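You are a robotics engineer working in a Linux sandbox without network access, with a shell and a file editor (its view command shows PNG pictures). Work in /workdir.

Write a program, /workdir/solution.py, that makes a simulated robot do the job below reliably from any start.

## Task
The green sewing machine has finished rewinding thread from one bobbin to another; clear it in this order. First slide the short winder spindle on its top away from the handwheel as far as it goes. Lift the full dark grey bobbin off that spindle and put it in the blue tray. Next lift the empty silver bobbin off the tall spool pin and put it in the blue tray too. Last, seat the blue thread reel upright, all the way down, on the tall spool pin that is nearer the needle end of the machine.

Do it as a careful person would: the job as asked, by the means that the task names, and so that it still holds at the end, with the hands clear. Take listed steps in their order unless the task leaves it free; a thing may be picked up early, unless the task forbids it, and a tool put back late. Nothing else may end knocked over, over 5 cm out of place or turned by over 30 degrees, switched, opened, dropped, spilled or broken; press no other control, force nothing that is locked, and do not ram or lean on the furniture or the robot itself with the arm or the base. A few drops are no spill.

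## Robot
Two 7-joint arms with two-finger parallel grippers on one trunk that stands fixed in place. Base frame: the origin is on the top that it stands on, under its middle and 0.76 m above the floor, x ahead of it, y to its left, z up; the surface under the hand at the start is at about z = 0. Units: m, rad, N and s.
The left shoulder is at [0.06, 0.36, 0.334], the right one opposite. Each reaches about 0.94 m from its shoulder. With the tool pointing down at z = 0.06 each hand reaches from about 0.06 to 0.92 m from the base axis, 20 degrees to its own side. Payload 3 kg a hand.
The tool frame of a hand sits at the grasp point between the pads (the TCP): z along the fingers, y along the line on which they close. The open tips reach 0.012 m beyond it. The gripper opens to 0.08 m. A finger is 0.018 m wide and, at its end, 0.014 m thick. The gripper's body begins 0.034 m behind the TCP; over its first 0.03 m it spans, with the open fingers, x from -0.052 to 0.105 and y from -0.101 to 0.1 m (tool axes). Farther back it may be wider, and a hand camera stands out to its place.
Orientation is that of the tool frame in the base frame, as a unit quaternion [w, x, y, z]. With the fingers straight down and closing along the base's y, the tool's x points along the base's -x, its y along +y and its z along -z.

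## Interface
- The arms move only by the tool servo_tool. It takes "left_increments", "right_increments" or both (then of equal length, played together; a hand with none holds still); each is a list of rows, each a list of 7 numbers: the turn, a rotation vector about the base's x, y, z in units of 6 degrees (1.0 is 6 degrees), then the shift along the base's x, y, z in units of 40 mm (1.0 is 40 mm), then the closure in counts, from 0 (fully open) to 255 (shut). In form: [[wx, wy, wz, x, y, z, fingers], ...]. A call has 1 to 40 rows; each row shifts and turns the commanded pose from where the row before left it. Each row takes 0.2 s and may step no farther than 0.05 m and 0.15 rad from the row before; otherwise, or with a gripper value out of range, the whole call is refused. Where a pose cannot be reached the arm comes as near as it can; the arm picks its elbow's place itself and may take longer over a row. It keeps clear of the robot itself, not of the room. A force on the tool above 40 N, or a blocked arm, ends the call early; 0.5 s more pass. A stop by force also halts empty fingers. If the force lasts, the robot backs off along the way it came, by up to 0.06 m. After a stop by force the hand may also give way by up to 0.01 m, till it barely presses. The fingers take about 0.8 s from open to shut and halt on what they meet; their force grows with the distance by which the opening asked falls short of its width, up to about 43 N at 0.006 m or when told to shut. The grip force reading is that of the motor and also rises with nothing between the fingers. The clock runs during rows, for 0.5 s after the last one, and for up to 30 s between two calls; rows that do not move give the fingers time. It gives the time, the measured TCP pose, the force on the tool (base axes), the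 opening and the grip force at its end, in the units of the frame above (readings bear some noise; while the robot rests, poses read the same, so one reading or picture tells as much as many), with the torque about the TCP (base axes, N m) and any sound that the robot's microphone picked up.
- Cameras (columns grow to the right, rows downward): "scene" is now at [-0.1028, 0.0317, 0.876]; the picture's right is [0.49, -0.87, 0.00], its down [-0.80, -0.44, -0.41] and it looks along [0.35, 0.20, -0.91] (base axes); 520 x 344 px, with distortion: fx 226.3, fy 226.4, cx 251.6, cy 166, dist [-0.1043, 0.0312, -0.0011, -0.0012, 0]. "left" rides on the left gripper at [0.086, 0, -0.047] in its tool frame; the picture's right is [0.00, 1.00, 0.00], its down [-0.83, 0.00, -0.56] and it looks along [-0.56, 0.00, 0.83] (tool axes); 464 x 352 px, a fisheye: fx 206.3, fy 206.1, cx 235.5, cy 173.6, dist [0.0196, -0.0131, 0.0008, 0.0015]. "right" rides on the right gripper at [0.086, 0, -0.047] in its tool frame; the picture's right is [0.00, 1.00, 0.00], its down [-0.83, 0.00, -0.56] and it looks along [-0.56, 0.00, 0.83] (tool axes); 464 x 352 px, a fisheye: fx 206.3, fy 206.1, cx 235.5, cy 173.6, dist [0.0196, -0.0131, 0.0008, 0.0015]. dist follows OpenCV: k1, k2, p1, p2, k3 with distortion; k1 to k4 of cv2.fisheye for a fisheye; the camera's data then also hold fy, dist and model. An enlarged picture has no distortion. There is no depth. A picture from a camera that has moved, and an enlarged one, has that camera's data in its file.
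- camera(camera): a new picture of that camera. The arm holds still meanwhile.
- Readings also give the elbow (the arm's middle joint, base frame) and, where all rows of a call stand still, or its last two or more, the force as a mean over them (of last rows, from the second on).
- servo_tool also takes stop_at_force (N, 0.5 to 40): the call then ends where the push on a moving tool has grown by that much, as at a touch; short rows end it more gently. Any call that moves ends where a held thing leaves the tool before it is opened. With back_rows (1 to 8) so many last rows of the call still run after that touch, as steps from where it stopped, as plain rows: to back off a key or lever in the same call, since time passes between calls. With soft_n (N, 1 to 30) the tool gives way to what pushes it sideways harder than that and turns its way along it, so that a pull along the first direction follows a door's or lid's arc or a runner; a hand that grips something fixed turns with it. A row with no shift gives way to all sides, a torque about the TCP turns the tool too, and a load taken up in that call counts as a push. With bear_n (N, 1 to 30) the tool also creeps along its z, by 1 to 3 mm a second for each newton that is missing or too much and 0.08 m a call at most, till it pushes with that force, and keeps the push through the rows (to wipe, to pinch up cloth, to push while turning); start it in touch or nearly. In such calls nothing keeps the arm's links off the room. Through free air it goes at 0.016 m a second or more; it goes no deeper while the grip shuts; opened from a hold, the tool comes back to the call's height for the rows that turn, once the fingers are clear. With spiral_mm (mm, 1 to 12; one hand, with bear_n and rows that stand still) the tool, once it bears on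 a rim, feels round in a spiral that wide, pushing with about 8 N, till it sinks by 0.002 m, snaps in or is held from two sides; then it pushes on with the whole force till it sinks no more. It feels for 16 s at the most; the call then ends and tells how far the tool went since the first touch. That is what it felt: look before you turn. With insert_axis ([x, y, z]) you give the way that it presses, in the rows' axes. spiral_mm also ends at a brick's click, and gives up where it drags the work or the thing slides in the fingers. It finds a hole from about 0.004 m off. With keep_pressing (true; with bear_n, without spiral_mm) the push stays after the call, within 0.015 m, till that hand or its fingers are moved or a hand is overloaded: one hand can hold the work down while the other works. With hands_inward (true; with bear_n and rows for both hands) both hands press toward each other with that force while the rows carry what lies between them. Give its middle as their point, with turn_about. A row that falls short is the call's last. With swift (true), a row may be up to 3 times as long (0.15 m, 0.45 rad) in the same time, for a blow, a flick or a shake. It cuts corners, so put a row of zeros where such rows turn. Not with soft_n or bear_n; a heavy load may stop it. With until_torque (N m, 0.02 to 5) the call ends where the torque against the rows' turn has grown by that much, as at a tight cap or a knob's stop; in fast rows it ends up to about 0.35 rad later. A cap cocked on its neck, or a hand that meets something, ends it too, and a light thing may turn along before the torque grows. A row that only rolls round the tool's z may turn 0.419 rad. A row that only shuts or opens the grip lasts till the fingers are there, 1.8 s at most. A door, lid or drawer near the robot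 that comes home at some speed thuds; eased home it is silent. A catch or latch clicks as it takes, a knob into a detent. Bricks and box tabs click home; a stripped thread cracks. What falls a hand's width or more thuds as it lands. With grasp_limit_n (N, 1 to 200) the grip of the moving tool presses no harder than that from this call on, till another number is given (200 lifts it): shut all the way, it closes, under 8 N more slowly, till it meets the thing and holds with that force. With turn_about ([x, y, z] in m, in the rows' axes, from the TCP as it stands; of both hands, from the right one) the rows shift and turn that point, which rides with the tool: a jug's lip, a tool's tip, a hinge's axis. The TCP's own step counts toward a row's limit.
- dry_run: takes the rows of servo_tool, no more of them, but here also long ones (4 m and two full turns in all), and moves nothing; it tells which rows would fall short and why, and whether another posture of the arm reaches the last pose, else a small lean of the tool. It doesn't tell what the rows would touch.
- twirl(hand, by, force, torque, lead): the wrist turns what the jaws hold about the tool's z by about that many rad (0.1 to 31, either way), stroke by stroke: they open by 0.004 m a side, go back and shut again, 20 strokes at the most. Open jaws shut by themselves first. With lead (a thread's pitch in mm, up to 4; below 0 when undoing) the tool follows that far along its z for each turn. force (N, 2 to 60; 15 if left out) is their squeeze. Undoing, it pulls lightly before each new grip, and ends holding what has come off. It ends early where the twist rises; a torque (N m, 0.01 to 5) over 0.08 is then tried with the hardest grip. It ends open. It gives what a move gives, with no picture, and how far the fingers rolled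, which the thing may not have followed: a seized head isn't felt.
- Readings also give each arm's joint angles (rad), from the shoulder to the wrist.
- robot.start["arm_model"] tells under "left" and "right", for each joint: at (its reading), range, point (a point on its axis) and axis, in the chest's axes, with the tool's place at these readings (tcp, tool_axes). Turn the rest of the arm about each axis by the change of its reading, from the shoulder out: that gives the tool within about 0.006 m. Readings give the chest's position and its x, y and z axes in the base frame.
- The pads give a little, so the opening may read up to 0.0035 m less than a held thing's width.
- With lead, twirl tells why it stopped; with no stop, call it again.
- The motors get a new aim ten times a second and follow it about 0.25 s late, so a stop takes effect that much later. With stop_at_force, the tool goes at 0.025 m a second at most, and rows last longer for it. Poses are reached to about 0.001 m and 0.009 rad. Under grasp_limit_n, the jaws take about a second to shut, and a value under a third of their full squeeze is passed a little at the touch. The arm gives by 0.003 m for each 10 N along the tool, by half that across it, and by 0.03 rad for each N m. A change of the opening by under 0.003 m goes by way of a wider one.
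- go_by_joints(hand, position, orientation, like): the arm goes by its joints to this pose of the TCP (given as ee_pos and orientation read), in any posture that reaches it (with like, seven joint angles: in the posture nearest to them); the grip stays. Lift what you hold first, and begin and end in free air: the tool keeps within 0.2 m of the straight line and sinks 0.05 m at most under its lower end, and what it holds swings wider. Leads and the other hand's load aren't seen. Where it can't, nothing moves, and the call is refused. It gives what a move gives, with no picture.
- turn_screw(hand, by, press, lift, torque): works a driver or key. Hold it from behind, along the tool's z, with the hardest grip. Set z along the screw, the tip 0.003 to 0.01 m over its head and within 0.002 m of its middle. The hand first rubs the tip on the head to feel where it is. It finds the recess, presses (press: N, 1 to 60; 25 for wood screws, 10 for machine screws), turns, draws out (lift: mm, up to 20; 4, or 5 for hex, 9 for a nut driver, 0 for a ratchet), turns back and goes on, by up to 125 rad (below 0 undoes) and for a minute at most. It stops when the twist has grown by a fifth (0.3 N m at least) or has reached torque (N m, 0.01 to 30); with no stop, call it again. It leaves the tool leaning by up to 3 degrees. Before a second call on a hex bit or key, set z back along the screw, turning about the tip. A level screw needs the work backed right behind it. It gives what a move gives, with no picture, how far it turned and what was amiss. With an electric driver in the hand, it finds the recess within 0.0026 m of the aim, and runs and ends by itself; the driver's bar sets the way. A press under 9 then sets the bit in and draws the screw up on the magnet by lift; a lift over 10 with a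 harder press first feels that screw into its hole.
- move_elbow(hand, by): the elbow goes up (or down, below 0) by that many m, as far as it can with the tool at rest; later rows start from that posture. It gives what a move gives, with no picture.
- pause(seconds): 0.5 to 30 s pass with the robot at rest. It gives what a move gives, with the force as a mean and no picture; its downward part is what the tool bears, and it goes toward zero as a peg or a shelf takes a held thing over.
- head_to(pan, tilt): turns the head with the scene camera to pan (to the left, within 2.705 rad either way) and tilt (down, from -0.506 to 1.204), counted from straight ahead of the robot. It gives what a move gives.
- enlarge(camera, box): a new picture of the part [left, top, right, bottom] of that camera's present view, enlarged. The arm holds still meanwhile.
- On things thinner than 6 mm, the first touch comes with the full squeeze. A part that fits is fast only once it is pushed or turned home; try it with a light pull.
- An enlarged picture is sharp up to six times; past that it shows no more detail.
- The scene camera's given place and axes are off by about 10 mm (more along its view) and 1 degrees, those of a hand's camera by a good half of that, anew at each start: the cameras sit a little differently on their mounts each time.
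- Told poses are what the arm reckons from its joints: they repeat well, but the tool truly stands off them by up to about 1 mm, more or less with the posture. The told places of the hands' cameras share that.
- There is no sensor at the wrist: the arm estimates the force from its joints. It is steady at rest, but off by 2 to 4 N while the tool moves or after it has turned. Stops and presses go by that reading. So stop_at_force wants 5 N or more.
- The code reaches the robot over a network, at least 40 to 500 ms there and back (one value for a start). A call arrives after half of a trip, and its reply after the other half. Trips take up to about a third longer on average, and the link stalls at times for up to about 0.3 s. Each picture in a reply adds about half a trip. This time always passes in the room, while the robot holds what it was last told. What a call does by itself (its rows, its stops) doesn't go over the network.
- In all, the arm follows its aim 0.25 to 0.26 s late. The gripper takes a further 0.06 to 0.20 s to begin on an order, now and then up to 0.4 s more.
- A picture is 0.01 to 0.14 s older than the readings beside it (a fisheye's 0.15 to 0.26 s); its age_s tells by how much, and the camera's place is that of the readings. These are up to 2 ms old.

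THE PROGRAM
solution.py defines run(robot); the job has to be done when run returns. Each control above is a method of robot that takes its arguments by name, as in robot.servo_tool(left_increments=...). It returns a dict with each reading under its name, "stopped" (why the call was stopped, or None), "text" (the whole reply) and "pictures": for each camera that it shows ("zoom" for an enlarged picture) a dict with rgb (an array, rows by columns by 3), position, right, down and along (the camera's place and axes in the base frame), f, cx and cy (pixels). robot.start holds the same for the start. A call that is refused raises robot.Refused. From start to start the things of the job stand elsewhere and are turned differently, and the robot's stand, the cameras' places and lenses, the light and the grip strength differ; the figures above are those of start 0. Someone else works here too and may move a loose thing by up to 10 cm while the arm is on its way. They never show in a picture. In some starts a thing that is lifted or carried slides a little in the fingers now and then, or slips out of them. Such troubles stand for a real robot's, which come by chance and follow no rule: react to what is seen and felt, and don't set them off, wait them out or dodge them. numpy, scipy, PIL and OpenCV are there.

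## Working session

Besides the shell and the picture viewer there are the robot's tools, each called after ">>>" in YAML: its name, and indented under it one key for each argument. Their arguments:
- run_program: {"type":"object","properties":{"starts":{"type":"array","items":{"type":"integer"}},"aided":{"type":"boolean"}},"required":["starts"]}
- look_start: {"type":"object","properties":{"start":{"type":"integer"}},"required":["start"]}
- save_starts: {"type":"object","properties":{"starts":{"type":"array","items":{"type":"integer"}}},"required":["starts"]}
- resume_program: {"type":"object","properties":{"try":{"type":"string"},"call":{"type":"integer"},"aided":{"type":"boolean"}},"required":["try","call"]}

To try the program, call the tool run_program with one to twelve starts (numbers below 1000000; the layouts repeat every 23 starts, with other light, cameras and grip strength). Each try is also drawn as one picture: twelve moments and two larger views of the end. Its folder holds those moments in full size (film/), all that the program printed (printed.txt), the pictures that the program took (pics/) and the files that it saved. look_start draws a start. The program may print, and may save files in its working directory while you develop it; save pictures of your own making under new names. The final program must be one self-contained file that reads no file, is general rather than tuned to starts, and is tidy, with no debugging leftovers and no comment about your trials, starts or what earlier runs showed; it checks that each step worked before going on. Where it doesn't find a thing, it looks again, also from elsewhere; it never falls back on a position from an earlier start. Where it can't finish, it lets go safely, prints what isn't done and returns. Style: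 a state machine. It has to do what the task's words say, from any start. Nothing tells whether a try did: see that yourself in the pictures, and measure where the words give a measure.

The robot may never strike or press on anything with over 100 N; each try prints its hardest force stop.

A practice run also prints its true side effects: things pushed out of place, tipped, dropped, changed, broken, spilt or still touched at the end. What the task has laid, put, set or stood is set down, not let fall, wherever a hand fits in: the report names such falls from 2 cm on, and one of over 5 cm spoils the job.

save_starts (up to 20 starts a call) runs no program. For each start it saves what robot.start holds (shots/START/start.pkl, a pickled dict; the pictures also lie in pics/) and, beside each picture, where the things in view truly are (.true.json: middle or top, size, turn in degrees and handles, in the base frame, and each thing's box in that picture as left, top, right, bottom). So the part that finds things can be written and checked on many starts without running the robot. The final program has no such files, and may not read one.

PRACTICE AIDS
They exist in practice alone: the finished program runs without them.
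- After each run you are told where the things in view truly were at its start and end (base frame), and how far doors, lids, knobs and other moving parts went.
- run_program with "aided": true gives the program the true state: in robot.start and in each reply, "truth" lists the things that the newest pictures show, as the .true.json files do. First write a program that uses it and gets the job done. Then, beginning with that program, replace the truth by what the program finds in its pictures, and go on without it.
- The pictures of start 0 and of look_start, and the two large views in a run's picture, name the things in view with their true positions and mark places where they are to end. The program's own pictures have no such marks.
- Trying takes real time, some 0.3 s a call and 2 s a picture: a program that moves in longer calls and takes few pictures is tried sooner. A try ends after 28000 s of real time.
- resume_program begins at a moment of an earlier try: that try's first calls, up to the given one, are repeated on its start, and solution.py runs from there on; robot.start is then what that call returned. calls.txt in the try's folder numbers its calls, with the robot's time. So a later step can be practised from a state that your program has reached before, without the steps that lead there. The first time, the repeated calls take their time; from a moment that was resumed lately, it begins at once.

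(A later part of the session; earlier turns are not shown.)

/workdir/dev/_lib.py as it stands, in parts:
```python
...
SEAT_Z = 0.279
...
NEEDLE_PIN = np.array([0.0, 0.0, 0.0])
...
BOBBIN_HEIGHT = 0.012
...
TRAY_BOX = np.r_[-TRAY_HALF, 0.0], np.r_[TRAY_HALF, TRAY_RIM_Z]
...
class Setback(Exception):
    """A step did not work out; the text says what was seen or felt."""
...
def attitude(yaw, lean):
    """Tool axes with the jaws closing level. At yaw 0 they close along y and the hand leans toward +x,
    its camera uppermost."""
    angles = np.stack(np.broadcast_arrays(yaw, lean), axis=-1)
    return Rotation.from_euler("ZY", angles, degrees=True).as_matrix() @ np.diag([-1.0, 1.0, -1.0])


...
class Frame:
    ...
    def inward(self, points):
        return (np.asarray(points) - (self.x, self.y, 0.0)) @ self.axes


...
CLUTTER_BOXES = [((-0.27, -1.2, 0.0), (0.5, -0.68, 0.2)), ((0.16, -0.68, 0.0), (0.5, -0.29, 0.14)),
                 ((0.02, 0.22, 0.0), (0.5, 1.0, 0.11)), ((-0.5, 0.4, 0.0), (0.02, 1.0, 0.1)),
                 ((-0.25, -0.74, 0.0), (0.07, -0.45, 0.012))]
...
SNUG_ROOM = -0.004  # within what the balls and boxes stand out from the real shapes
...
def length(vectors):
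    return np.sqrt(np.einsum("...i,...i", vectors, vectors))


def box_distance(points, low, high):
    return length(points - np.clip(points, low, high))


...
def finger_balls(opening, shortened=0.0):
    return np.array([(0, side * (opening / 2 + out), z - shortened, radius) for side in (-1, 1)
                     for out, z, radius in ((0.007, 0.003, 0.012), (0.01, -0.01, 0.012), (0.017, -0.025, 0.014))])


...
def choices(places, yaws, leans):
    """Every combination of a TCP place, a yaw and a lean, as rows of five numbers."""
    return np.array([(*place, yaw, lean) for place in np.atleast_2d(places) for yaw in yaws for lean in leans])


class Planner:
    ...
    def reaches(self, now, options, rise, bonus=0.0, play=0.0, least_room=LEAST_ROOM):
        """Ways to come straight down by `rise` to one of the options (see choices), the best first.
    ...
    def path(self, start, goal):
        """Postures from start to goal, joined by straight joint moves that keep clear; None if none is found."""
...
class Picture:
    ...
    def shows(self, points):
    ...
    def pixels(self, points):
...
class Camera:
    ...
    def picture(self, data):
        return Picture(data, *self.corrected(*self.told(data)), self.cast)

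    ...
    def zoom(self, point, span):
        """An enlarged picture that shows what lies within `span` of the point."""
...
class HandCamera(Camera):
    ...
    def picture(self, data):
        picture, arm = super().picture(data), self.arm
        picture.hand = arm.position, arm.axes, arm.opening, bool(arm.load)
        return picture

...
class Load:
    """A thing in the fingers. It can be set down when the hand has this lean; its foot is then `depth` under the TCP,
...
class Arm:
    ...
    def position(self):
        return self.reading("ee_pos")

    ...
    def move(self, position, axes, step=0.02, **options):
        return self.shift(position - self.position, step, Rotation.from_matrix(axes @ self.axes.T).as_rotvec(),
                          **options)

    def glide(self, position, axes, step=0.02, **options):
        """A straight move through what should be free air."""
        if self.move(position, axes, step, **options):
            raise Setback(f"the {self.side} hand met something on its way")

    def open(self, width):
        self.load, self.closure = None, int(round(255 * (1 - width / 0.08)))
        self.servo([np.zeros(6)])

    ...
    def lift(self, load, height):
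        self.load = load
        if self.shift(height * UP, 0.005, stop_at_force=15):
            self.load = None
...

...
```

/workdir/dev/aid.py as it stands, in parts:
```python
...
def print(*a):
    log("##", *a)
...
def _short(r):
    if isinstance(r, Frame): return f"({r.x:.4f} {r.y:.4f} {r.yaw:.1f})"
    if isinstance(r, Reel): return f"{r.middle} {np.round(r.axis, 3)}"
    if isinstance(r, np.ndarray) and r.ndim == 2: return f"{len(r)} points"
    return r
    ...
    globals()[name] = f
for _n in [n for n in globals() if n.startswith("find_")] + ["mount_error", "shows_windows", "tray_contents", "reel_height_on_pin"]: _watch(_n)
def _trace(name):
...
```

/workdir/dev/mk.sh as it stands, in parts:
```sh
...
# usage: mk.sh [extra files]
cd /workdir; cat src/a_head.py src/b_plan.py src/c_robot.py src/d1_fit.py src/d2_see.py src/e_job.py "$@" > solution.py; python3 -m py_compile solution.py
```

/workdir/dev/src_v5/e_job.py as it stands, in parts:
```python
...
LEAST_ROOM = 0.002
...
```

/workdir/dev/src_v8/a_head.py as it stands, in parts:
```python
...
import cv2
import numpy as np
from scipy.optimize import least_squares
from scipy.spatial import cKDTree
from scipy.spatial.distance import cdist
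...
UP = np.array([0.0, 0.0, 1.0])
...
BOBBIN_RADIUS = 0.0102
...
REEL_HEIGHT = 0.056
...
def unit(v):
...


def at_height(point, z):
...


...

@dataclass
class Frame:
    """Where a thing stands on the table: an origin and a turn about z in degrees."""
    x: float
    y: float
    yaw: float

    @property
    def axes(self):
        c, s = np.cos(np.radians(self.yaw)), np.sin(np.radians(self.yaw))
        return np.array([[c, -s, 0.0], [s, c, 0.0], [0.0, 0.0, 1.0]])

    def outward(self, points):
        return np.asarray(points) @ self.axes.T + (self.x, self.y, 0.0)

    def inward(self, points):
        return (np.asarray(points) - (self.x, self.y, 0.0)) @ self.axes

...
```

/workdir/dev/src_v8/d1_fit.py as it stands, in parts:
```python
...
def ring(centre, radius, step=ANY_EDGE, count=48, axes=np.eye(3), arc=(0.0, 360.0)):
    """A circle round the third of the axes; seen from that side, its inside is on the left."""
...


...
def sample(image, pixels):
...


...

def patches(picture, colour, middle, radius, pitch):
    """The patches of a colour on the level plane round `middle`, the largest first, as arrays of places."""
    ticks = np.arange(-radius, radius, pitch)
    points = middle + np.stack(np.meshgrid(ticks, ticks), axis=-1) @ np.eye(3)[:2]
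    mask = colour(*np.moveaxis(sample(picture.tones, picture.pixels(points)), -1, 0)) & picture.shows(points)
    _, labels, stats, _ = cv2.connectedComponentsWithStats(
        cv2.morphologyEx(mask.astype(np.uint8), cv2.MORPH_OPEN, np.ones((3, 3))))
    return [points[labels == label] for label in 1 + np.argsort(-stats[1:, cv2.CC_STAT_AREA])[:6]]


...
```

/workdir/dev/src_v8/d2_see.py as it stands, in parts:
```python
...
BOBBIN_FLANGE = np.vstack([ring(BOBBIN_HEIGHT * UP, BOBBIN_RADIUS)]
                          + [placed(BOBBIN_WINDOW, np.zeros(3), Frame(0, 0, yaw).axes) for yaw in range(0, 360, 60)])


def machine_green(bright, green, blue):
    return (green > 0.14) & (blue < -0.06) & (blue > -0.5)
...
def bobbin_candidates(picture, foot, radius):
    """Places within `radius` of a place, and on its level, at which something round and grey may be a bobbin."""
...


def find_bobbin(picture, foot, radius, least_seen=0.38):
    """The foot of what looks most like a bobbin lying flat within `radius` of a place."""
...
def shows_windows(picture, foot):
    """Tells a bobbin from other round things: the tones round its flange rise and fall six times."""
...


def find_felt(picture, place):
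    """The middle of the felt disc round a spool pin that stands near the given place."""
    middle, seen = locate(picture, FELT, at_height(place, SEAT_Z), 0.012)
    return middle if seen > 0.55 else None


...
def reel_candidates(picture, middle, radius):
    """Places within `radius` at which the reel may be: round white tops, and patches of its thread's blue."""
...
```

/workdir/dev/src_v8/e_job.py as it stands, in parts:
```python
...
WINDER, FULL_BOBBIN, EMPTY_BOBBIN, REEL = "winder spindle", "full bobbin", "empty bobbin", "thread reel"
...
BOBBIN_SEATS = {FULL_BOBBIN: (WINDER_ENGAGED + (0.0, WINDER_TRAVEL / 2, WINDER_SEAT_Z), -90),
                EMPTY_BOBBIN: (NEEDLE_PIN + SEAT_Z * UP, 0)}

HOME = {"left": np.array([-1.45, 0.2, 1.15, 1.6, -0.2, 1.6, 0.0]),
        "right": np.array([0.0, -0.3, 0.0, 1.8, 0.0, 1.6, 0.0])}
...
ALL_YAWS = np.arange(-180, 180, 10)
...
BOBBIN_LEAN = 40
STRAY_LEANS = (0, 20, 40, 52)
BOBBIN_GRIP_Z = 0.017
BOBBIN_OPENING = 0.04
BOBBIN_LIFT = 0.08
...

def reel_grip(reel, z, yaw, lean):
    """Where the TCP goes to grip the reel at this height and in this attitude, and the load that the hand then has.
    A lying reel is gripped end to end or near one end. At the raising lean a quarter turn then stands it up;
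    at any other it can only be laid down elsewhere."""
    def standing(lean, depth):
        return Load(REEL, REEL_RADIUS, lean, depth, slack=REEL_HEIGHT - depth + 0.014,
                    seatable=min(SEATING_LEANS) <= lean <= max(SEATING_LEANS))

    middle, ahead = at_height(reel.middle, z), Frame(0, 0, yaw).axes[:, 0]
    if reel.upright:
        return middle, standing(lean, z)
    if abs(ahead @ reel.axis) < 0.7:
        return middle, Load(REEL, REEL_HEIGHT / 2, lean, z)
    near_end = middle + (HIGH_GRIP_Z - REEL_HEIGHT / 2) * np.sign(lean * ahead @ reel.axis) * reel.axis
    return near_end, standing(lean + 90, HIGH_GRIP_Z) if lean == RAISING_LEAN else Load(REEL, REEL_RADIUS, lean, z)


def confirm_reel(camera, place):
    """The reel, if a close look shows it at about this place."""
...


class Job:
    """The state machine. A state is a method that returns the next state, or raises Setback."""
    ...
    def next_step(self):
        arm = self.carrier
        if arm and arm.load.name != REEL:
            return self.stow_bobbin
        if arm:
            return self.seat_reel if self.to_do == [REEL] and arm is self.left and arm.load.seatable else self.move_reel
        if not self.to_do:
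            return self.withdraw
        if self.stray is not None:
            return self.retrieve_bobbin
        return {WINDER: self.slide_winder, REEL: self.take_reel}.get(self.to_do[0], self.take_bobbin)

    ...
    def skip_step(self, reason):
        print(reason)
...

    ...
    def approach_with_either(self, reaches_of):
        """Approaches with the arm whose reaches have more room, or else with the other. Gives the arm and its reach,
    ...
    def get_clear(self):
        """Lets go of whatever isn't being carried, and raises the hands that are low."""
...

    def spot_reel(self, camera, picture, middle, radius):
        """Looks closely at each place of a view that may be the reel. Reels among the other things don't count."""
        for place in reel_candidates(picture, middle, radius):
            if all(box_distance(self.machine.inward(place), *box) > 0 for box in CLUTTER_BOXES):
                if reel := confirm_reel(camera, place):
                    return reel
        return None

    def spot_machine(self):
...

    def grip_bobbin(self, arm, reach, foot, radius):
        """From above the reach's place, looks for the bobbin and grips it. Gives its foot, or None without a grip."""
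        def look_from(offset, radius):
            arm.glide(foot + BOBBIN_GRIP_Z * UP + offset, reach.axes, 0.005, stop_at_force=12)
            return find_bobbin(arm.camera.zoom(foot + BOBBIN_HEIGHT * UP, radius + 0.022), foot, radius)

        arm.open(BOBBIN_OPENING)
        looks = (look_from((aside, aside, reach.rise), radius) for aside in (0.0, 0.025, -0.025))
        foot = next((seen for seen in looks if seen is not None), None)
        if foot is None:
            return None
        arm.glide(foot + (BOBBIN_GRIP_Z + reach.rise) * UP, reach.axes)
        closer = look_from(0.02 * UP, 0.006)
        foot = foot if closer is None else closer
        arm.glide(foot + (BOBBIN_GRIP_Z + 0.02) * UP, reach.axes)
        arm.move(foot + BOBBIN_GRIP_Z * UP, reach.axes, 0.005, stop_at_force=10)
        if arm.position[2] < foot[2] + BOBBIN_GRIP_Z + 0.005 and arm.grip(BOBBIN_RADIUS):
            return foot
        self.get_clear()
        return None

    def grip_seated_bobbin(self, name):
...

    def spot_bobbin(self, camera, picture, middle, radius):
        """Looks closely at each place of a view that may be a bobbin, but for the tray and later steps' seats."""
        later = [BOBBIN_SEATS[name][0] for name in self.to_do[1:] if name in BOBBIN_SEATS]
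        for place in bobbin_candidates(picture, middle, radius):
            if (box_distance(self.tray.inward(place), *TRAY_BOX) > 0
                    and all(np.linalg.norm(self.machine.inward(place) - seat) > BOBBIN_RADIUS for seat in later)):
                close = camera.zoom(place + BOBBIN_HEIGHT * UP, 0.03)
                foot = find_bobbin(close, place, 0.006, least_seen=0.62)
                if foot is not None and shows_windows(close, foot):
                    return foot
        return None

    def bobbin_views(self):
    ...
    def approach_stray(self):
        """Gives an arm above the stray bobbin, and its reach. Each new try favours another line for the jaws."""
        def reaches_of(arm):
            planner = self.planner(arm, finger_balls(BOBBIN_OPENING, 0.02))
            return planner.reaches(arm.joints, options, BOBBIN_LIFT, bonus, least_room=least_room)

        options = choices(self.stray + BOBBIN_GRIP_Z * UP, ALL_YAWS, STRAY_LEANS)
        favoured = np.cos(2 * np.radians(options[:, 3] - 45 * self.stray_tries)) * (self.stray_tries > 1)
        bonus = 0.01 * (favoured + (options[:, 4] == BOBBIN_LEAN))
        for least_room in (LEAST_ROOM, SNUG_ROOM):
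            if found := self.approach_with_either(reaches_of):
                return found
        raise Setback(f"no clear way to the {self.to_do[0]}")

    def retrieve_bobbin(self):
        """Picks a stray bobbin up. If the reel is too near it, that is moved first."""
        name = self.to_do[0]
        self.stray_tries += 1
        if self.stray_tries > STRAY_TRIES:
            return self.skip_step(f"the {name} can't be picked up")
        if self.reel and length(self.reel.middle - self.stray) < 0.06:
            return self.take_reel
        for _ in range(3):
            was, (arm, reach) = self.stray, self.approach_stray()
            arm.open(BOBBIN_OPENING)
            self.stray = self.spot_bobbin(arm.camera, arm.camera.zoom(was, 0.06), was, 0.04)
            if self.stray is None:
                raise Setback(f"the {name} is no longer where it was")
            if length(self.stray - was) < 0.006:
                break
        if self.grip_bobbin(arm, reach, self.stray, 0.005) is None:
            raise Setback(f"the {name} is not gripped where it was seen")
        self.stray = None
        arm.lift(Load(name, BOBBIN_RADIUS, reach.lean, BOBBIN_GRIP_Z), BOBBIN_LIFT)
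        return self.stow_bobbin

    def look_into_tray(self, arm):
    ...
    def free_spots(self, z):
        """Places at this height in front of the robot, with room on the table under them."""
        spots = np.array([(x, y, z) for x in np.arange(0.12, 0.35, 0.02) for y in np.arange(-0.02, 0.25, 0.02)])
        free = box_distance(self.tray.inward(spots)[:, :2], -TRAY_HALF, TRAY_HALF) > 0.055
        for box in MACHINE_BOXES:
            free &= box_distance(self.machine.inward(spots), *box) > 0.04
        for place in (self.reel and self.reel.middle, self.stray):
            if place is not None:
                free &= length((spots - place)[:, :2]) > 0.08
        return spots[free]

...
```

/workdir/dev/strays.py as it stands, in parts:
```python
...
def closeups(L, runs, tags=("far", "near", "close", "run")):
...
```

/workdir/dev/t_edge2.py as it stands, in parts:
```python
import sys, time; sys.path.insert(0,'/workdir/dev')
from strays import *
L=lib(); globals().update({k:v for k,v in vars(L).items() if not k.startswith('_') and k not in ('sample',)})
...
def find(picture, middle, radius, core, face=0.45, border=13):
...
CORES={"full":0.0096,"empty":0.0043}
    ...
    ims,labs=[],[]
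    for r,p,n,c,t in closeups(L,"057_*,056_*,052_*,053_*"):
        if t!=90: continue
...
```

```bash
cd /workdir; export OPENBLAS_NUM_THREADS=1; python3 - <<'EOF'
def edit(path, *pairs):
    s=open(path).read()
    for a,b in pairs:
        assert s.count(a)==1,(path,a,s.count(a))
        s=s.replace(a,b)
    open(path,'w').write(s)

edit('src/a_head.py',
("import numpy as np\n","import numpy as np\nfrom numpy.lib.stride_tricks import sliding_window_view\n"),
('''@dataclass
class Reel:
    middle: np.ndarray
    axis: np.ndarray

    @property
    def upright(self):
        return self.axis[2] > 0.7

    @property
    def yaw(self):
        return np.degrees(np.arctan2(self.axis[1], self.axis[0]))

    @property
    def foot(self):
        return self.middle - REEL_HEIGHT / 2 * self.axis
''','''class Spool:
    """A round thing, whose `axis` is either upright or level."""

    @property
    def upright(self):
        return self.axis[2] > 0.7

    @property
    def yaw(self):
        return np.degrees(np.arctan2(self.axis[1], self.axis[0]))


@dataclass
class Reel(Spool):
    middle: np.ndarray
    axis: np.ndarray

    @property
    def foot(self):
        return self.middle - REEL_HEIGHT / 2 * self.axis


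@dataclass
class Bobbin(Spool):
    """A stray bobbin, which rests on the place `foot`. Unless its axis is upright, it stands on edge."""
    foot: np.ndarray
    axis: np.ndarray
'''))

edit('src/d1_fit.py',
('''def patches(picture, colour, middle, radius, pitch):
    """The patches of a colour on the level plane round `middle`, the largest first, as arrays of places."""
    ticks = np.arange(-radius, radius, pitch)
    points = middle + np.stack(np.meshgrid(ticks, ticks), axis=-1) @ np.eye(3)[:2]
    mask = colour(*np.moveaxis(sample(picture.tones, picture.pixels(points)), -1, 0)) & picture.shows(points)
''','''def plan_view(picture, middle, radius, pitch):
    """A square grid of places on the level plane round `middle`, and the picture's tones at them."""
    ticks = np.arange(-radius, radius, pitch)
    points = middle + np.stack(np.meshgrid(ticks, ticks), axis=-1) @ np.eye(3)[:2]
    return points, sample(picture.tones, picture.pixels(points))


def patches(picture, colour, middle, radius, pitch):
    """The patches of a colour on the level plane round `middle`, the largest first, as arrays of places."""
    points, tones = plan_view(picture, middle, radius, pitch)
    mask = colour(*np.moveaxis(tones, -1, 0)) & picture.shows(points)
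'''))

edit('src/d2_see.py',
('''for yaw in range(0, 360, 60)])

''','''for yaw in range(0, 360, 60)])
SILHOUETTE_PITCH, SILHOUETTE_SIZE = 0.0006, 65

'''),
('''def find_felt(picture, place):''','''def edge_silhouette(eye, axis, core_radius):
    """How much a bobbin on edge at the origin hides from the eye of the level plane through its middle."""
    silhouette = np.zeros((SILHOUETTE_SIZE, SILHOUETTE_SIZE), np.float32)
    for radius, ends, cover in ((BOBBIN_RADIUS, (-0.006, -0.005), 0.45), (BOBBIN_RADIUS, (0.005, 0.006), 0.45),
                                (core_radius, (-0.005, 0.005), 1.0)):
        points = np.vstack([ring(end * axis, radius, axes=np.c_[UP, np.cross(axis, UP)])[:, :3] for end in ends])
        cells = (eye + (points - eye) * eye[2] / (eye[2] - points[:, 2:]))[:, :2] / SILHOUETTE_PITCH
        hull = cv2.convexHull(np.round(8 * (cells + SILHOUETTE_SIZE // 2)).astype(np.int32))
        cv2.fillConvexPoly(silhouette, hull, cover, shift=3)
    return silhouette


def match_bobbin_on_edge(picture, foot, core_radius):
    """What looks most like a bobbin on edge near a place, and how much (0 to 1): it is grey amid the wood's colour."""
    middle, half = foot + BOBBIN_RADIUS * UP, SILHOUETTE_SIZE // 2
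    places, tones = plan_view(picture, middle, 0.008 + half * SILHOUETTE_PITCH, SILHOUETTE_PITCH)
    tints, greens = (sliding_window_view(plane, (SILHOUETTE_SIZE, SILHOUETTE_SIZE)).reshape(-1, SILHOUETTE_SIZE ** 2)
                     for plane in (length(tones[..., 1:]), tones[..., 1]))
    axes = [Frame(0, 0, yaw).axes[:, 0] for yaw in range(0, 180, 5)]
    silhouettes = [edge_silhouette(picture.position - middle, axis, core_radius) for axis in axes]
    border = cv2.getStructuringElement(cv2.MORPH_ELLIPSE, (13, 13))
    near = np.array([cv2.dilate(silhouette, border).ravel() > 0 for silhouette in silhouettes], np.float32)
    covers = np.array([cv2.GaussianBlur(silhouette, (0, 0), 0.8).ravel() for silhouette in silhouettes])
    patterns = unit(near * (covers.sum(axis=1, keepdims=True) / near.sum(axis=1, keepdims=True) - covers))
    spreads = tints ** 2 @ near.T - (tints @ near.T) ** 2 / near.sum(axis=1)
    matches = tints @ patterns.T / np.sqrt(np.maximum(spreads, 1e-6))
    spot, turn = np.unravel_index(matches.argmax(), matches.shape)
    grey = np.median(tints[spot, covers[turn] > 0.8]) < 0.17
    on_wood = np.median(greens[spot, near[turn] * (covers[turn] < 0.1) > 0]) < -0.05
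    place = places[half:-half, half:-half].reshape(-1, 3)[spot]
    return Bobbin(at_height(place, foot[2]), axes[turn]), matches[spot, turn] * (grey and on_wood)


def find_felt(picture, place):'''))
EOF
cat > dev/t_edge3.py <<'EOF'
import sys, time; sys.path.insert(0,'/workdir/dev')
import t_edge2 as T
from t_edge2 import *
rows=[]
for r,p,n,c,t in closeups(L,"057_*,056_*,052_*,053_*"):
    if t!=90: continue
    g=c+(0.002,-0.001,0.001)
    b=T.find(p,g,0.008,CORES[n]); t0=time.time(); bob,m=L.match_bobbin_on_edge(p,at_height(g,0),CORES[n])
    rows.append((b[0],m))
    print(f"{r['name']:28s} {n:5s} d{np.linalg.norm(c-p.position):.2f} v{np.degrees(np.arccos(unit(p.position-c)[2])):2.0f} old {b[0]:.2f} {b[2]:3d} {length((b[1]-c)[:2])*1000:4.1f} new {m:.2f} {bob.yaw:3.0f} {length((bob.foot-c)[:2])*1000:4.1f} {time.time()-t0:.2f}")
print(np.mean(rows,0))
EOF
timeout 500 python3 dev/t_edge3.py | awk 'NR%2==1 || NF<4'
```

```text
057_start2/p016_far          empty d1.01 v31 old 0.78 120  3.4 new 0.79 115  2.4 0.13
057_start2/p022_far          empty d0.58 v31 old 0.64 120  6.2 new 0.00  10  9.9 0.05
057_start2/p028_far          empty d0.66 v39 old 0.62 135  4.4 new 0.00 120  4.8 0.08
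057_start5/p014_far          full  d0.95 v25 old 0.93   0  2.0 new 0.89   0  2.7 0.05
057_start5/p017_far          full  d0.95 v25 old 0.93   0  2.0 new 0.89   0  2.7 0.09
057_start5/p020_far          full  d0.55 v27 old 0.72 175  6.3 new 0.71   0  6.6 0.06
057_start5/p023_far          full  d0.52 v20 old 0.67 160  4.7 new 0.70 170  6.0 0.08
057_start5/p026_far          full  d0.71 v44 old 0.37  15  5.9 new 0.00  20  6.0 0.08
057_start5/p027_far          empty d0.64 v37 old 0.37  35  8.1 new 0.00  35  8.2 0.08
057_start5/p030_far          empty d0.70 v42 old 0.83 155  2.6 new 0.00 150  1.2 0.06
057_start6/p017_far          full  d1.03 v33 old 0.80  45 10.0 new 0.81  50  9.8 0.06
057_start6/p023_far          full  d0.50 v10 old 0.74  40  6.8 new 0.74 120  4.7 0.06
057_start6/p029_far          full  d0.78 v47 old 0.33  50  5.0 new 0.00 160  6.7 0.06
057_start9/p015_far          empty d0.95 v26 old 0.85  80  3.5 new 0.88  85  6.4 0.06
057_start9/p021_far          empty d0.57 v34 old 0.80  80  4.6 new 0.00  95  9.0 0.06
057_start9/p028_far          empty d0.75 v48 old 0.80 115  8.7 new 0.00  65  7.2 0.06
057_start2/p037_near         empty d0.18 v11 old 0.57 125  0.3 new 0.58 125  0.0 0.06
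057_start5/p033_near         full  d0.18 v11 old 0.93   0  0.8 new 0.93   0  1.3 0.06
057_start5/p037_near         empty d0.18 v11 old 0.86 140  2.0 new 0.88 140  1.9 0.06
057_start6/p032_near         full  d0.18 v13 old 0.79  45  1.3 new 0.79  45  1.3 0.06
057_start2/p038_close        empty d0.12 v16 old 0.54 125  0.3 new 0.55 125  0.8 0.09
057_start5/p034_close        full  d0.12 v18 old 0.91 175  0.8 new 0.89   0  1.3 0.07
057_start5/p038_close        empty d0.12 v17 old 0.78 140  1.6 new 0.80 140  1.3 0.06
056_start51/p012_run         empty d0.54 v10 old 0.67 155  4.3 new 0.69 155  4.6 0.06
056_start51/p016_run         empty d1.06 v36 old 0.42 135  8.8 new 0.00  15  9.1 0.06
056_start51/p020_run         empty d0.56 v28 old 0.65 155  4.2 new 0.68 155  4.4 0.06
056_start51/p024_run         empty d0.62 v31 old 0.47  65  9.7 new 0.00  60  9.8 0.05
052_start1002/p009_run       empty d0.29 v 9 old 0.69  15  1.1 new 0.72  20  0.6 0.06
052_start1002/p011_run       empty d0.29 v 9 old 0.74  20  1.3 new 0.77  15  0.8 0.06
052_start1002/p013_run       empty d0.29 v 9 old 0.79  15  1.3 new 0.80  15  1.7 0.05
052_start1002/p015_run       empty d0.29 v 9 old 0.81  15  1.1 new 0.84  15  1.2 0.05
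052_start1002/p017_run       empty d0.29 v 9 old 0.82  15  1.4 new 0.84  15  1.3 0.05
052_start1002/p019_run       empty d0.19 v13 old 0.75  15  1.0 new 0.76  15  1.2 0.06
052_start1002/p021_run       empty d0.19 v13 old 0.78  15  0.9 new 0.81  15  1.3 0.06
052_start1002/p023_run       empty d0.19 v13 old 0.74  15  0.9 new 0.76  15  1.3 0.06
052_start1002/p025_run       empty d0.19 v13 old 0.81  15  0.9 new 0.83  15  0.8 0.09
052_start1002/p027_run       empty d0.19 v13 old 0.81  15  0.4 new 0.83  15  0.6 0.09
052_start1002/p029_run       empty d0.15 v17 old 0.70  20  0.4 new 0.73  15  0.6 0.06
052_start1002/p031_run       empty d0.15 v17 old 0.77  15  0.4 new 0.79  15  0.8 0.06
052_start1002/p033_run       empty d0.15 v17 old 0.73  15  1.3 new 0.74  15  1.3 0.06
052_start1002/p035_run       empty d0.15 v17 old 0.80  15  0.8 new 0.81  15  0.6 0.06
052_start1002/p037_run       empty d0.15 v17 old 0.81  15  0.4 new 0.81  15  0.0 0.06
053_start1008/p009_run       empty d0.27 v10 old 0.74  85  3.4 new 0.76  90  3.0 0.06
053_start1008/p011_run       empty d0.27 v10 old 0.78  85  2.3 new 0.80  85  2.5 0.06
053_start1008/p013_run       empty d0.27 v10 old 0.82  85  3.0 new 0.84  85  3.1 0.06
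053_start1008/p015_run       empty d0.27 v10 old 0.83  85  1.6 new 0.85  85  1.9 0.06
053_start1008/p017_run       empty d0.27 v10 old 0.83  80  1.0 new 0.85  80  1.2 0.06
053_start1008/p019_run       empty d0.15 v34 old 0.77  80  1.8 new 0.79  80  1.9 0.06
053_start1008/p021_run       empty d0.14 v20 old 0.79  80  0.4 new 0.80  80  0.8 0.06
053_start1008/p023_run       empty d0.12 v45 old 0.68  85  1.6 new 0.71  85  1.8 0.08
[0.7132 0.6156]
```

```bash
cd /workdir; export OPENBLAS_NUM_THREADS=1; cat > dev/ed.py <<'EOF'
def edit(path, *pairs):
    s=open('/workdir/'+path).read()
    for a,b in pairs:
        assert s.count(a)==1,(path,a,s.count(a))
        s=s.replace(a,b)
    open('/workdir/'+path,'w').write(s)
EOF
python3 - <<'EOF'
import sys; sys.path.insert(0,'/workdir/dev')
from ed import edit
edit('src/d2_see.py',
('''    """How much a bobbin on edge at the origin hides from the eye of the level plane through its middle."""
    silhouette = np.zeros((SILHOUETTE_SIZE, SILHOUETTE_SIZE), np.float32)
    for radius, ends, cover in ((BOBBIN_RADIUS, (-0.006, -0.005), 0.45), (BOBBIN_RADIUS, (0.005, 0.006), 0.45),
                                (core_radius, (-0.005, 0.005), 1.0)):
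''','''    """How grey the level plane through the origin looks to the eye, when a bobbin stands on edge there.
    Its flanges count less than its core, as they have windows and mirror the table."""
    silhouette, axis = np.zeros((SILHOUETTE_SIZE, SILHOUETTE_SIZE), np.float32), axis if axis @ eye > 0 else -axis
    for radius, ends, cover in ((BOBBIN_RADIUS, (-0.006, -0.005), 0.45), (core_radius, (-0.005, 0.005), 1.0),
                                (BOBBIN_RADIUS, (0.005, 0.006), 0.45)):
'''),
("grey = np.median(tints[spot, covers[turn] > 0.8]) < 0.17","grey = np.median(tints[spot, covers[turn] > 0.8 * covers[turn].max()]) < 0.17"))

edit('src/e_job.py',
('''                EMPTY_BOBBIN: (NEEDLE_PIN + SEAT_Z * UP, 0)}
''','''                EMPTY_BOBBIN: (NEEDLE_PIN + SEAT_Z * UP, 0)}
CORE_RADII = {FULL_BOBBIN: 0.0096, EMPTY_BOBBIN: 0.0043}
'''),
('''STRAY_LEANS = (0, 20, 40, 52)
''','''STRAY_LEANS = (0, 20, 40, 52)
TIPPING_TURN = 55
'''),
('''def reel_grip(reel, z, yaw, lean):''','''def stray_load(name, bobbin, reach):
    """What a hand carries that grips a stray bobbin in the reach's attitude. One that stands on edge and is gripped
    by its rims is set down turned so far that it comes to lie flat."""
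    if bobbin.upright:
        return Load(name, BOBBIN_RADIUS, reach.lean, BOBBIN_GRIP_Z)
    if abs(reach.axes[:, 1] @ bobbin.axis) > 0.7:
        return Load(name, BOBBIN_HEIGHT / 2, reach.lean, BOBBIN_GRIP_Z)
    return Load(name, BOBBIN_RADIUS, reach.lean - TIPPING_TURN, BOBBIN_GRIP_Z)


def reel_grip(reel, z, yaw, lean):'''),
('''    def spot_reel(self, camera, picture, middle, radius):
        """Looks closely at each place of a view that may be the reel. Reels among the other things don't count."""
        for place in reel_candidates(picture, middle, radius):
            if all(box_distance(self.machine.inward(place), *box) > 0 for box in CLUTTER_BOXES):
                if reel := confirm_reel(camera, place):
                    return reel
        return None
''','''    def among_other_things(self, place):
        return any(box_distance(self.machine.inward(place), *box) == 0 for box in CLUTTER_BOXES)

    def spot_reel(self, camera, picture, middle, radius):
        """Looks closely at each place of a view that may be the reel. Reels among the other things don't count."""
        for place in reel_candidates(picture, middle, radius):
            if not self.among_other_things(place) and (reel := confirm_reel(camera, place)):
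                return reel
        return None
'''),
('''    def grip_bobbin(self, arm, reach, foot, radius):
        """From above the reach's place, looks for the bobbin and grips it. Gives its foot, or None without a grip."""
''','''    def close_on_bobbin(self, arm, foot, axes, radius):
        """Comes down on a bobbin and grips it. Tells whether the fingers hold a thing of that radius."""
        arm.glide(foot + (BOBBIN_GRIP_Z + 0.02) * UP, axes)
        arm.move(foot + BOBBIN_GRIP_Z * UP, axes, 0.005, stop_at_force=10)
        if arm.position[2] < foot[2] + BOBBIN_GRIP_Z + 0.005 and arm.grip(radius):
            return True
        self.get_clear()
        return False

    def grip_bobbin(self, arm, reach, foot, radius):
        """From above the reach's place, looks for a flat bobbin and grips it. Gives its foot, or None without a grip."""
'''),
('''        arm.glide(foot + (BOBBIN_GRIP_Z + 0.02) * UP, reach.axes)
        arm.move(foot + BOBBIN_GRIP_Z * UP, reach.axes, 0.005, stop_at_force=10)
        if arm.position[2] < foot[2] + BOBBIN_GRIP_Z + 0.005 and arm.grip(BOBBIN_RADIUS):
            return foot
        self.get_clear()
        return None
''','''        return foot if self.close_on_bobbin(arm, foot, reach.axes, BOBBIN_RADIUS) else None
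'''),
('''    def spot_bobbin(self, camera, picture, middle, radius):
        """Looks closely at each place of a view that may be a bobbin, but for the tray and later steps' seats."""
        later = [BOBBIN_SEATS[name][0] for name in self.to_do[1:] if name in BOBBIN_SEATS]
        for place in bobbin_candidates(picture, middle, radius):
            if (box_distance(self.tray.inward(place), *TRAY_BOX) > 0
                    and all(np.linalg.norm(self.machine.inward(place) - seat) > BOBBIN_RADIUS for seat in later)):
                close = camera.zoom(place + BOBBIN_HEIGHT * UP, 0.03)
                foot = find_bobbin(close, place, 0.006, least_seen=0.62)
                if foot is not None and shows_windows(close, foot):
                    return foot
        return None
''','''    def spot_bobbin(self, camera, picture, middle, radius, least_match=0.62):
        """Looks closely at each place of a view that may be a bobbin, but for the tray and later steps' seats.
        Gives the first that lies flat, or else the likeliest that stands on edge on the table."""
        later = [BOBBIN_SEATS[name][0] for name in self.to_do[1:] if name in BOBBIN_SEATS]
        on_edge = [(None, least_match)]
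        for place in bobbin_candidates(picture, middle, radius):
            if (box_distance(self.tray.inward(place), *TRAY_BOX) == 0 or self.among_other_things(place)
                    or any(length(self.machine.inward(place) - seat) < BOBBIN_RADIUS for seat in later)):
                continue
            close = camera.zoom(place + BOBBIN_HEIGHT * UP, 0.03)
            foot = find_bobbin(close, place, 0.006, least_seen=0.62)
            if foot is not None and shows_windows(close, foot):
                return Bobbin(foot, UP)
            if place[2] < BOBBIN_RADIUS:
                on_edge.append(match_bobbin_on_edge(close, place, CORE_RADII[self.to_do[0]]))
        return max(on_edge, key=lambda found: found[1])[0]
'''),
('''            if self.stray is not None:
                return self.retrieve_bobbin
        return self.skip_step(f"the {self.to_do[0]} is not to be seen")''','''            if self.stray:
                return self.retrieve_bobbin
        return self.skip_step(f"the {self.to_do[0]} is not to be seen")'''),
('''        if self.stray is not None:
            return self.retrieve_bobbin
        return {WINDER''','''        if self.stray:
            return self.retrieve_bobbin
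        return {WINDER'''),
('''        """Gives an arm above the stray bobbin, and its reach. Each new try favours another line for the jaws."""
        def reaches_of(arm):
            planner = self.planner(arm, finger_balls(BOBBIN_OPENING, 0.02))
            return planner.reaches(arm.joints, options, BOBBIN_LIFT, bonus, least_room=least_room)

        options = choices(self.stray + BOBBIN_GRIP_Z * UP, ALL_YAWS, STRAY_LEANS)
        favoured = np.cos(2 * np.radians(options[:, 3] - 45 * self.stray_tries)) * (self.stray_tries > 1)
        bonus = 0.01 * (favoured + (options[:, 4] == BOBBIN_LEAN))
        for least_room in (LEAST_ROOM, SNUG_ROOM):
            if found := self.approach_with_either(reaches_of):
                return found
        raise Setback(f"no clear way to the {self.to_do[0]}")
''','''        """Gives an arm above the stray bobbin, and its reach. Each new try favours another line for the jaws.
        A bobbin on edge is gripped by its rims where there is room for that, and else by its faces."""
        def reaches_of(arm):
            options = choices(self.stray.foot + BOBBIN_GRIP_Z * UP, *grip)
            favoured = np.cos(2 * np.radians(options[:, 3] - 45 * self.stray_tries)) * (self.stray_tries > 1)
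            bonus = 0.01 * (favoured + (options[:, 4] == BOBBIN_LEAN))
            planner = self.planner(arm, finger_balls(BOBBIN_OPENING, 0.02))
            return planner.reaches(arm.joints, options, BOBBIN_LIFT, bonus, least_room=least_room)

        along = self.stray.yaw + np.add.outer([0, 180], [-10, 0, 10]).ravel()
        grips = [(ALL_YAWS, STRAY_LEANS)] if self.stray.upright else [(along, RIM_LEANS), (along + 90, FACE_LEANS)]
        for least_room in (LEAST_ROOM, SNUG_ROOM):
            for grip in grips:
                if found := self.approach_with_either(reaches_of):
                    return found
        raise Setback(f"no clear way to the {self.to_do[0]}")
'''),
('''TIPPING_TURN = 55
''','''RIM_LEANS = (40, 52)
FACE_LEANS = (20, 40, 52)
TIPPING_TURN = 55
'''),
('''length(self.reel.middle - self.stray) < 0.06:''','''length(self.reel.middle - self.stray.foot) < 0.06:'''),
('''            self.stray = self.spot_bobbin(arm.camera, arm.camera.zoom(was, 0.06), was, 0.04)
            if self.stray is None:
                raise Setback(f"the {name} is no longer where it was")
            if length(self.stray - was) < 0.006:
                break
        if self.grip_bobbin(arm, reach, self.stray, 0.005) is None:
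            raise Setback(f"the {name} is not gripped where it was seen")
        self.stray = None
        arm.lift(Load(name, BOBBIN_RADIUS, reach.lean, BOBBIN_GRIP_Z), BOBBIN_LIFT)
        return self.stow_bobbin
''','''            self.stray = self.spot_bobbin(arm.camera, arm.camera.zoom(was.foot, 0.06), was.foot, 0.04, least_match=0.5)
            if not self.stray:
                raise Setback(f"the {name} is no longer where it was")
            if length(self.stray.foot - was.foot) < 0.006 and abs(self.stray.axis @ was.axis) > 0.96:
                return self.grip_stray(arm, reach)
        raise Setback(f"the {name} does not stay in its place")

    def grip_stray(self, arm, reach):
        foot, load = self.stray.foot, stray_load(self.to_do[0], self.stray, reach)
        if self.stray.upright:
            gripped = self.grip_bobbin(arm, reach, foot, 0.005) is not None
        else:
            arm.glide(foot + (BOBBIN_GRIP_Z + reach.rise) * UP, reach.axes)
            gripped = self.close_on_bobbin(arm, foot, reach.axes, load.radius)
        if not gripped:
            raise Setback(f"the {load.name} is not gripped where it was seen")
        self.stray = None
        arm.lift(load, BOBBIN_LIFT)
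        return self.stow_bobbin
'''),
('''(self.reel and self.reel.middle, self.stray):''','''(self.reel and self.reel.middle, self.stray and self.stray.foot):'''),
)
edit('dev/aid.py',
('''    if isinstance(r, np.ndarray) and r.ndim == 2''','''    if isinstance(r, tuple) and isinstance(r[0], Bobbin): return f"{r[0].foot} yaw {r[0].yaw:.0f} match {r[1]:.2f}"
    if isinstance(r, np.ndarray) and r.ndim == 2'''),
('''["mount_error", ''','''["mount_error", "match_bobbin_on_edge", '''))
EOF
timeout 500 python3 dev/t_edge3.py | awk '/far/ || NF<4'; cat dev/lg.py; cat > dev/resume_empty.py <<'EOF'


# ---- resume a try in which the empty bobbin has just slipped
def run(robot):
    job = Job(robot); job.to_do = [EMPTY_BOBBIN, REEL]; job.last_lifted = EMPTY_BOBBIN
    job.left.closure = 255; job.get_clear(); job.run()
EOF
dev/mk.sh dev/aid.py dev/resume_empty.py
```

```text
057_start2/p016_far          empty d1.01 v31 old 0.78 120  3.4 new 0.78 120  3.1 0.11
057_start2/p019_far          empty d1.01 v31 old 0.78 120  3.6 new 0.78 120  3.1 0.07
057_start2/p022_far          empty d0.58 v31 old 0.64 120  6.2 new 0.00 120  7.2 0.06
057_start2/p025_far          empty d0.50 v 6 old 0.57  20  1.4 new 0.57 135  3.1 0.06
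057_start2/p028_far          empty d0.66 v39 old 0.62 135  4.4 new 0.61 130  4.2 0.06
057_start2/p031_far          empty d0.76 v47 old 0.39 110  8.8 new 0.00 110  9.0 0.06
057_start5/p014_far          full  d0.95 v25 old 0.93   0  2.0 new 0.93   0  1.7 0.06
057_start5/p015_far          empty d0.97 v27 old 0.90 140  2.7 new 0.90 135  2.5 0.06
057_start5/p017_far          full  d0.95 v25 old 0.93   0  2.0 new 0.94   0  1.7 0.05
057_start5/p018_far          empty d0.97 v27 old 0.91 140  2.7 new 0.90 140  2.5 0.06
057_start5/p020_far          full  d0.55 v27 old 0.72 175  6.3 new 0.72   0  6.7 0.06
057_start5/p021_far          empty d0.53 v23 old 0.61  70  6.9 new 0.60  65  6.7 0.06
057_start5/p023_far          full  d0.52 v20 old 0.67 160  4.7 new 0.67 155  4.8 0.06
057_start5/p024_far          empty d0.50 v 9 old 0.79 135  5.6 new 0.79 135  5.7 0.06
057_start5/p026_far          full  d0.71 v44 old 0.37  15  5.9 new 0.00 175  2.5 0.06
057_start5/p027_far          full  d0.71 v44 old 0.40  15  5.9 new 0.00  85  6.7 0.06
057_start5/p027_far          empty d0.64 v37 old 0.37  35  8.1 new 0.00  35  8.2 0.06
057_start5/p029_far          full  d0.75 v46 old 0.81   0  2.0 new 0.81 175  1.9 0.08
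057_start5/p030_far          empty d0.70 v42 old 0.83 155  2.6 new 0.00 150  3.0 0.05
057_start6/p014_far          full  d1.03 v33 old 0.80  45 10.0 new 0.79  55  9.8 0.06
057_start6/p017_far          full  d1.03 v33 old 0.80  45 10.0 new 0.79  55  9.8 0.09
057_start6/p020_far          full  d0.60 v34 old 0.87  45  9.8 new 0.87  50 10.2 0.08
057_start6/p023_far          full  d0.50 v10 old 0.74  40  6.8 new 0.74  40  7.2 0.09
057_start6/p026_far          full  d0.66 v38 old 0.86  45  7.9 new 0.86  50  8.1 0.08
057_start6/p029_far          full  d0.78 v47 old 0.33  50  5.0 new 0.00  50  5.1 0.06
057_start6/p030_far          full  d0.78 v47 old 0.27  30  3.1 new 0.00  30  2.5 0.06
057_start9/p015_far          empty d0.95 v26 old 0.85  80  3.5 new 0.85  80  6.4 0.06
057_start9/p018_far          empty d0.95 v26 old 0.85  75  3.5 new 0.85  80  6.4 0.07
057_start9/p021_far          empty d0.57 v34 old 0.80  80  4.6 new 0.00  95  9.0 0.06
057_start9/p025_far          empty d0.53 v25 old 0.84  80  3.8 new 0.81  85 10.8 0.05
057_start9/p028_far          empty d0.75 v48 old 0.80 115  8.7 new 0.00  75  7.0 0.08
[0.7132 0.6431]
"""compact log summary: lg.py RUNGLOB"""
import sys, glob, re
for d in sorted(glob.glob(f"/workdir/runs/{sys.argv[1]}")):
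    try: L = open(d + "/log.txt").read().splitlines()
    except FileNotFoundError: continue
    states, notes, low = [], [], {}
    for l in L:
        m = re.match(r"\[([\d.]+)\] call (\d+) (\w+)", l)
        if m:
            if m[3] not in ("lift_bobbin",): states.append(f"{m[3].split('_')[0]}@{float(m[1]):.0f}/{m[2]}")
            continue
        if l.startswith("##"):
            if not l.startswith("## done"): notes.append(l)
            continue
        m = re.match(r"\s+p(\d+) (\w+) -> (.*) (\[[^\[]*\]) ([\d.]+)s", l)
        if m:
            seen = eval(m[4])
            if m[3].startswith("None"): notes.append(f"p{m[1]} {m[2]} None {seen}")
            elif seen: low[m[2]] = min(low.get(m[2], 1), max(seen))
            continue
        if "approach" in l:
            m = re.search(r"room ([-\d.]+)", l)
            if not m or float(m[1]) < 0.008 or "right" in l: notes.append(l.strip()[:100])
            continue
        if "stopped touch" in l and "heard" not in l: continue
        if "'heard': 'click'" in l: continue
        notes.append(l.strip()[:230])
    print("==", d.split("/")[-1], " ".join(states))
    print("   low:", " ".join(f"{k.replace('find_','')}={v}" for k, v in low.items()))
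    for n in notes: print("   ", n)
```

>>> resume_program:
  try: "051_start1002"
  call: 80

```text
start 1002: the program ran to its end; ended at 538 s after 420 calls; force stops 0; side effects: none; picture: runs/058_start1002/film.png
truly, at the start (base frame, m): bobbin middle [0.362, 0.179, 0.287], turned 0.0 degrees; blue bobbin tray top [0.23, 0.02, 0.003], turned 85.0 degrees; empty bobbin middle [0.39, 0.352, 0.285], turned 0.0 degrees; thread reel middle [0.108, 0.072, 0.028], turned 113.0 degrees; green sewing machine left spool pin top [0.39, 0.352, 0.279], turned -90.0 degrees; green sewing machine carry grip middle [0.368, 0.288, 0.28], turned to -0.0 degrees (shut 0.0, open 90.0); green sewing machine handwheel middle [0.37, 0.137, 0.218], turned to -0.0 degrees (shut 0.0, open 360.0); green sewing machine tension dial middle [0.315, 0.383, 0.228], turned to 60.0 degrees (shut 0.0, open 180.0); green sewing machine stitch length slider middle [0.314, 0.229, 0.223], slid to 0.022 (shut 0.0, open 0.033); green sewing machine run button middle [0.318, 0.383, 0.203], slid to -0.0 (shut 0.0, open 0.003); green sewing machine stitch dial middle [0.31, 0.224, 0.135], turned to 0.0 degrees (shut 0.0, open 250.0); green sewing machine middle [0.367, 0.336, 0.172], turned -90.0 degrees; green sewing machine reverse lever middle [0.309, 0.168, 0.102], slid to -0.0 (shut 0.0, open 0.012)
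truly, at the end (base frame, m): green sewing machine bobbin winder middle [0.362, 0.19, 0.278], slid to 0.0 (shut 0.0, open 0.011); bobbin middle [0.245, 0.001, 0.01], turned 110.0 degrees; blue bobbin tray top [0.23, 0.02, 0.003], turned 85.0 degrees; empty bobbin middle [0.23, 0.039, 0.01], turned 19.0 degrees; thread reel middle [0.39, 0.352, 0.307], turned 113.0 degrees; green sewing machine left spool pin top [0.39, 0.352, 0.279], turned -90.0 degrees; green sewing machine presser foot lever middle [0.433, 0.442, 0.151], turned to 69.8 degrees (shut 0.0, open 70.0); lid middle [0.565, 0.64, 0.069], turned -90.0 degrees; green sewing machine tension dial middle [0.315, 0.383, 0.228], turned to 60.0 degrees (shut 0.0, open 180.0); green sewing machine carry grip middle [0.368, 0.287, 0.28], turned to -0.0 degrees (shut 0.0, open 90.0); thread cone middle [0.485, 0.67, 0.048], turned 0.0 degrees; button jar middle [0.565, 0.64, 0.037], turned -90.0 degrees
truly, parts that move: green sewing machine carry grip turns from 0 (shut) to 90 (open) degrees: -0 at the start, -0 to -0 on the way, -0 at the end; green sewing machine handwheel turns from 0 (shut) to 360 (open) degrees: -0 at the start, -0 to -0 on the way, 0 at the end; green sewing machine tension dial turns from 0 (shut) to 180 (open) degrees: 60 at the start, 60 to 60 on the way, 60 at the end; green sewing machine stitch length slider slides from 0 (shut) to 33 (open) mm: 22 at the start, 22 to 22 on the way, 22 at the end; green sewing machine run button slides from 0 (shut) to 3 (open) mm: -0 at the start, -0 to -0 on the way, -0 at the end; green sewing machine stitch dial turns from 0 (shut) to 250 (open) degrees: 0 at the start, 0 to 0 on the way, 0 at the end; green sewing machine reverse lever slides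 from 0 (shut) to 12 (open) mm: -0 at the start, -0 to -0 on the way, -0 at the end; green sewing machine power switch slides from 0 (shut) to 8 (open) mm: 0 at the start, 0 to 0 on the way, 0 at the end
retrieve_bobbin: the empty bobbin is no longer where it was
the empty bobbin is not to be seen
not done: put the empty bobbin in the tray
```

>>> resume_program:
  try: "051_start1008"
  call: 83

```text
start 1008: the program ran to its end; ended at 363 s after 169 calls; force stops 0; side effects: none; picture: runs/059_start1008/film.png
truly, at the start (base frame, m): bobbin middle [0.312, 0.229, 0.287], turned 0.0 degrees; blue bobbin tray top [0.18, 0.07, 0.003], turned 85.0 degrees; empty bobbin middle [0.34, 0.402, 0.285], turned 0.0 degrees; thread reel middle [0.28, 0.107, 0.028], turned -61.0 degrees; green sewing machine left spool pin top [0.34, 0.402, 0.279], turned -90.0 degrees; green sewing machine carry grip middle [0.318, 0.338, 0.28], turned to -0.0 degrees (shut 0.0, open 90.0); green sewing machine tension dial middle [0.265, 0.433, 0.228], turned to 60.0 degrees (shut 0.0, open 180.0); green sewing machine stitch length slider middle [0.264, 0.279, 0.223], slid to 0.022 (shut 0.0, open 0.033); green sewing machine handwheel middle [0.32, 0.187, 0.218], turned to -0.0 degrees (shut 0.0, open 360.0); green sewing machine middle [0.317, 0.386, 0.172], turned -90.0 degrees
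truly, at the end (base frame, m): green sewing machine bobbin winder middle [0.312, 0.24, 0.278], slid to 0.0 (shut 0.0, open 0.011); bobbin middle [0.181, 0.086, 0.01], turned 89.0 degrees; blue bobbin tray top [0.18, 0.07, 0.003], turned 85.0 degrees; empty bobbin middle [0.175, 0.065, 0.01], turned -91.0 degrees; thread reel middle [0.341, 0.402, 0.307], turned 86.0 degrees; green sewing machine left spool pin top [0.34, 0.402, 0.279], turned -90.0 degrees; green sewing machine presser foot lever middle [0.383, 0.492, 0.151], turned to 69.8 degrees (shut 0.0, open 70.0); green sewing machine carry grip middle [0.318, 0.338, 0.28], turned to -0.0 degrees (shut 0.0, open 90.0); lid middle [0.515, 0.69, 0.069], turned -90.0 degrees; green sewing machine tension dial middle [0.265, 0.433, 0.228], turned to 60.0 degrees (shut 0.0, open 180.0); button jar middle [0.515, 0.69, 0.037], turned -90.0 degrees
truly, parts that move: green sewing machine carry grip turns from 0 (shut) to 90 (open) degrees: -0 at the start, -0 to -0 on the way, -0 at the end; green sewing machine tension dial turns from 0 (shut) to 180 (open) degrees: 60 at the start, 60 to 60 on the way, 60 at the end; green sewing machine stitch length slider slides from 0 (shut) to 33 (open) mm: 22 at the start, 22 to 22 on the way, 22 at the end; green sewing machine handwheel turns from 0 (shut) to 360 (open) degrees: -0 at the start, -0 to -0 on the way, 0 at the end; green sewing machine reverse lever slides from 0 (shut) to 12 (open) mm: -0 at the start, -0 to -0 on the way, -0 at the end; green sewing machine power switch slides from 0 (shut) to 8 (open) mm: 0 at the start, 0 to 0 on the way, 0 at the end; green sewing machine stitch dial turns from 0 (shut) to 250 (open) degrees: 0 at the start, 0 to 0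 on the way, 0 at the end; green sewing machine winder shaft turns from 0 (shut) to 360 (open) degrees: 9.4 at the start, 9.4 to 9.4 on the way, 9.4 at the end
```

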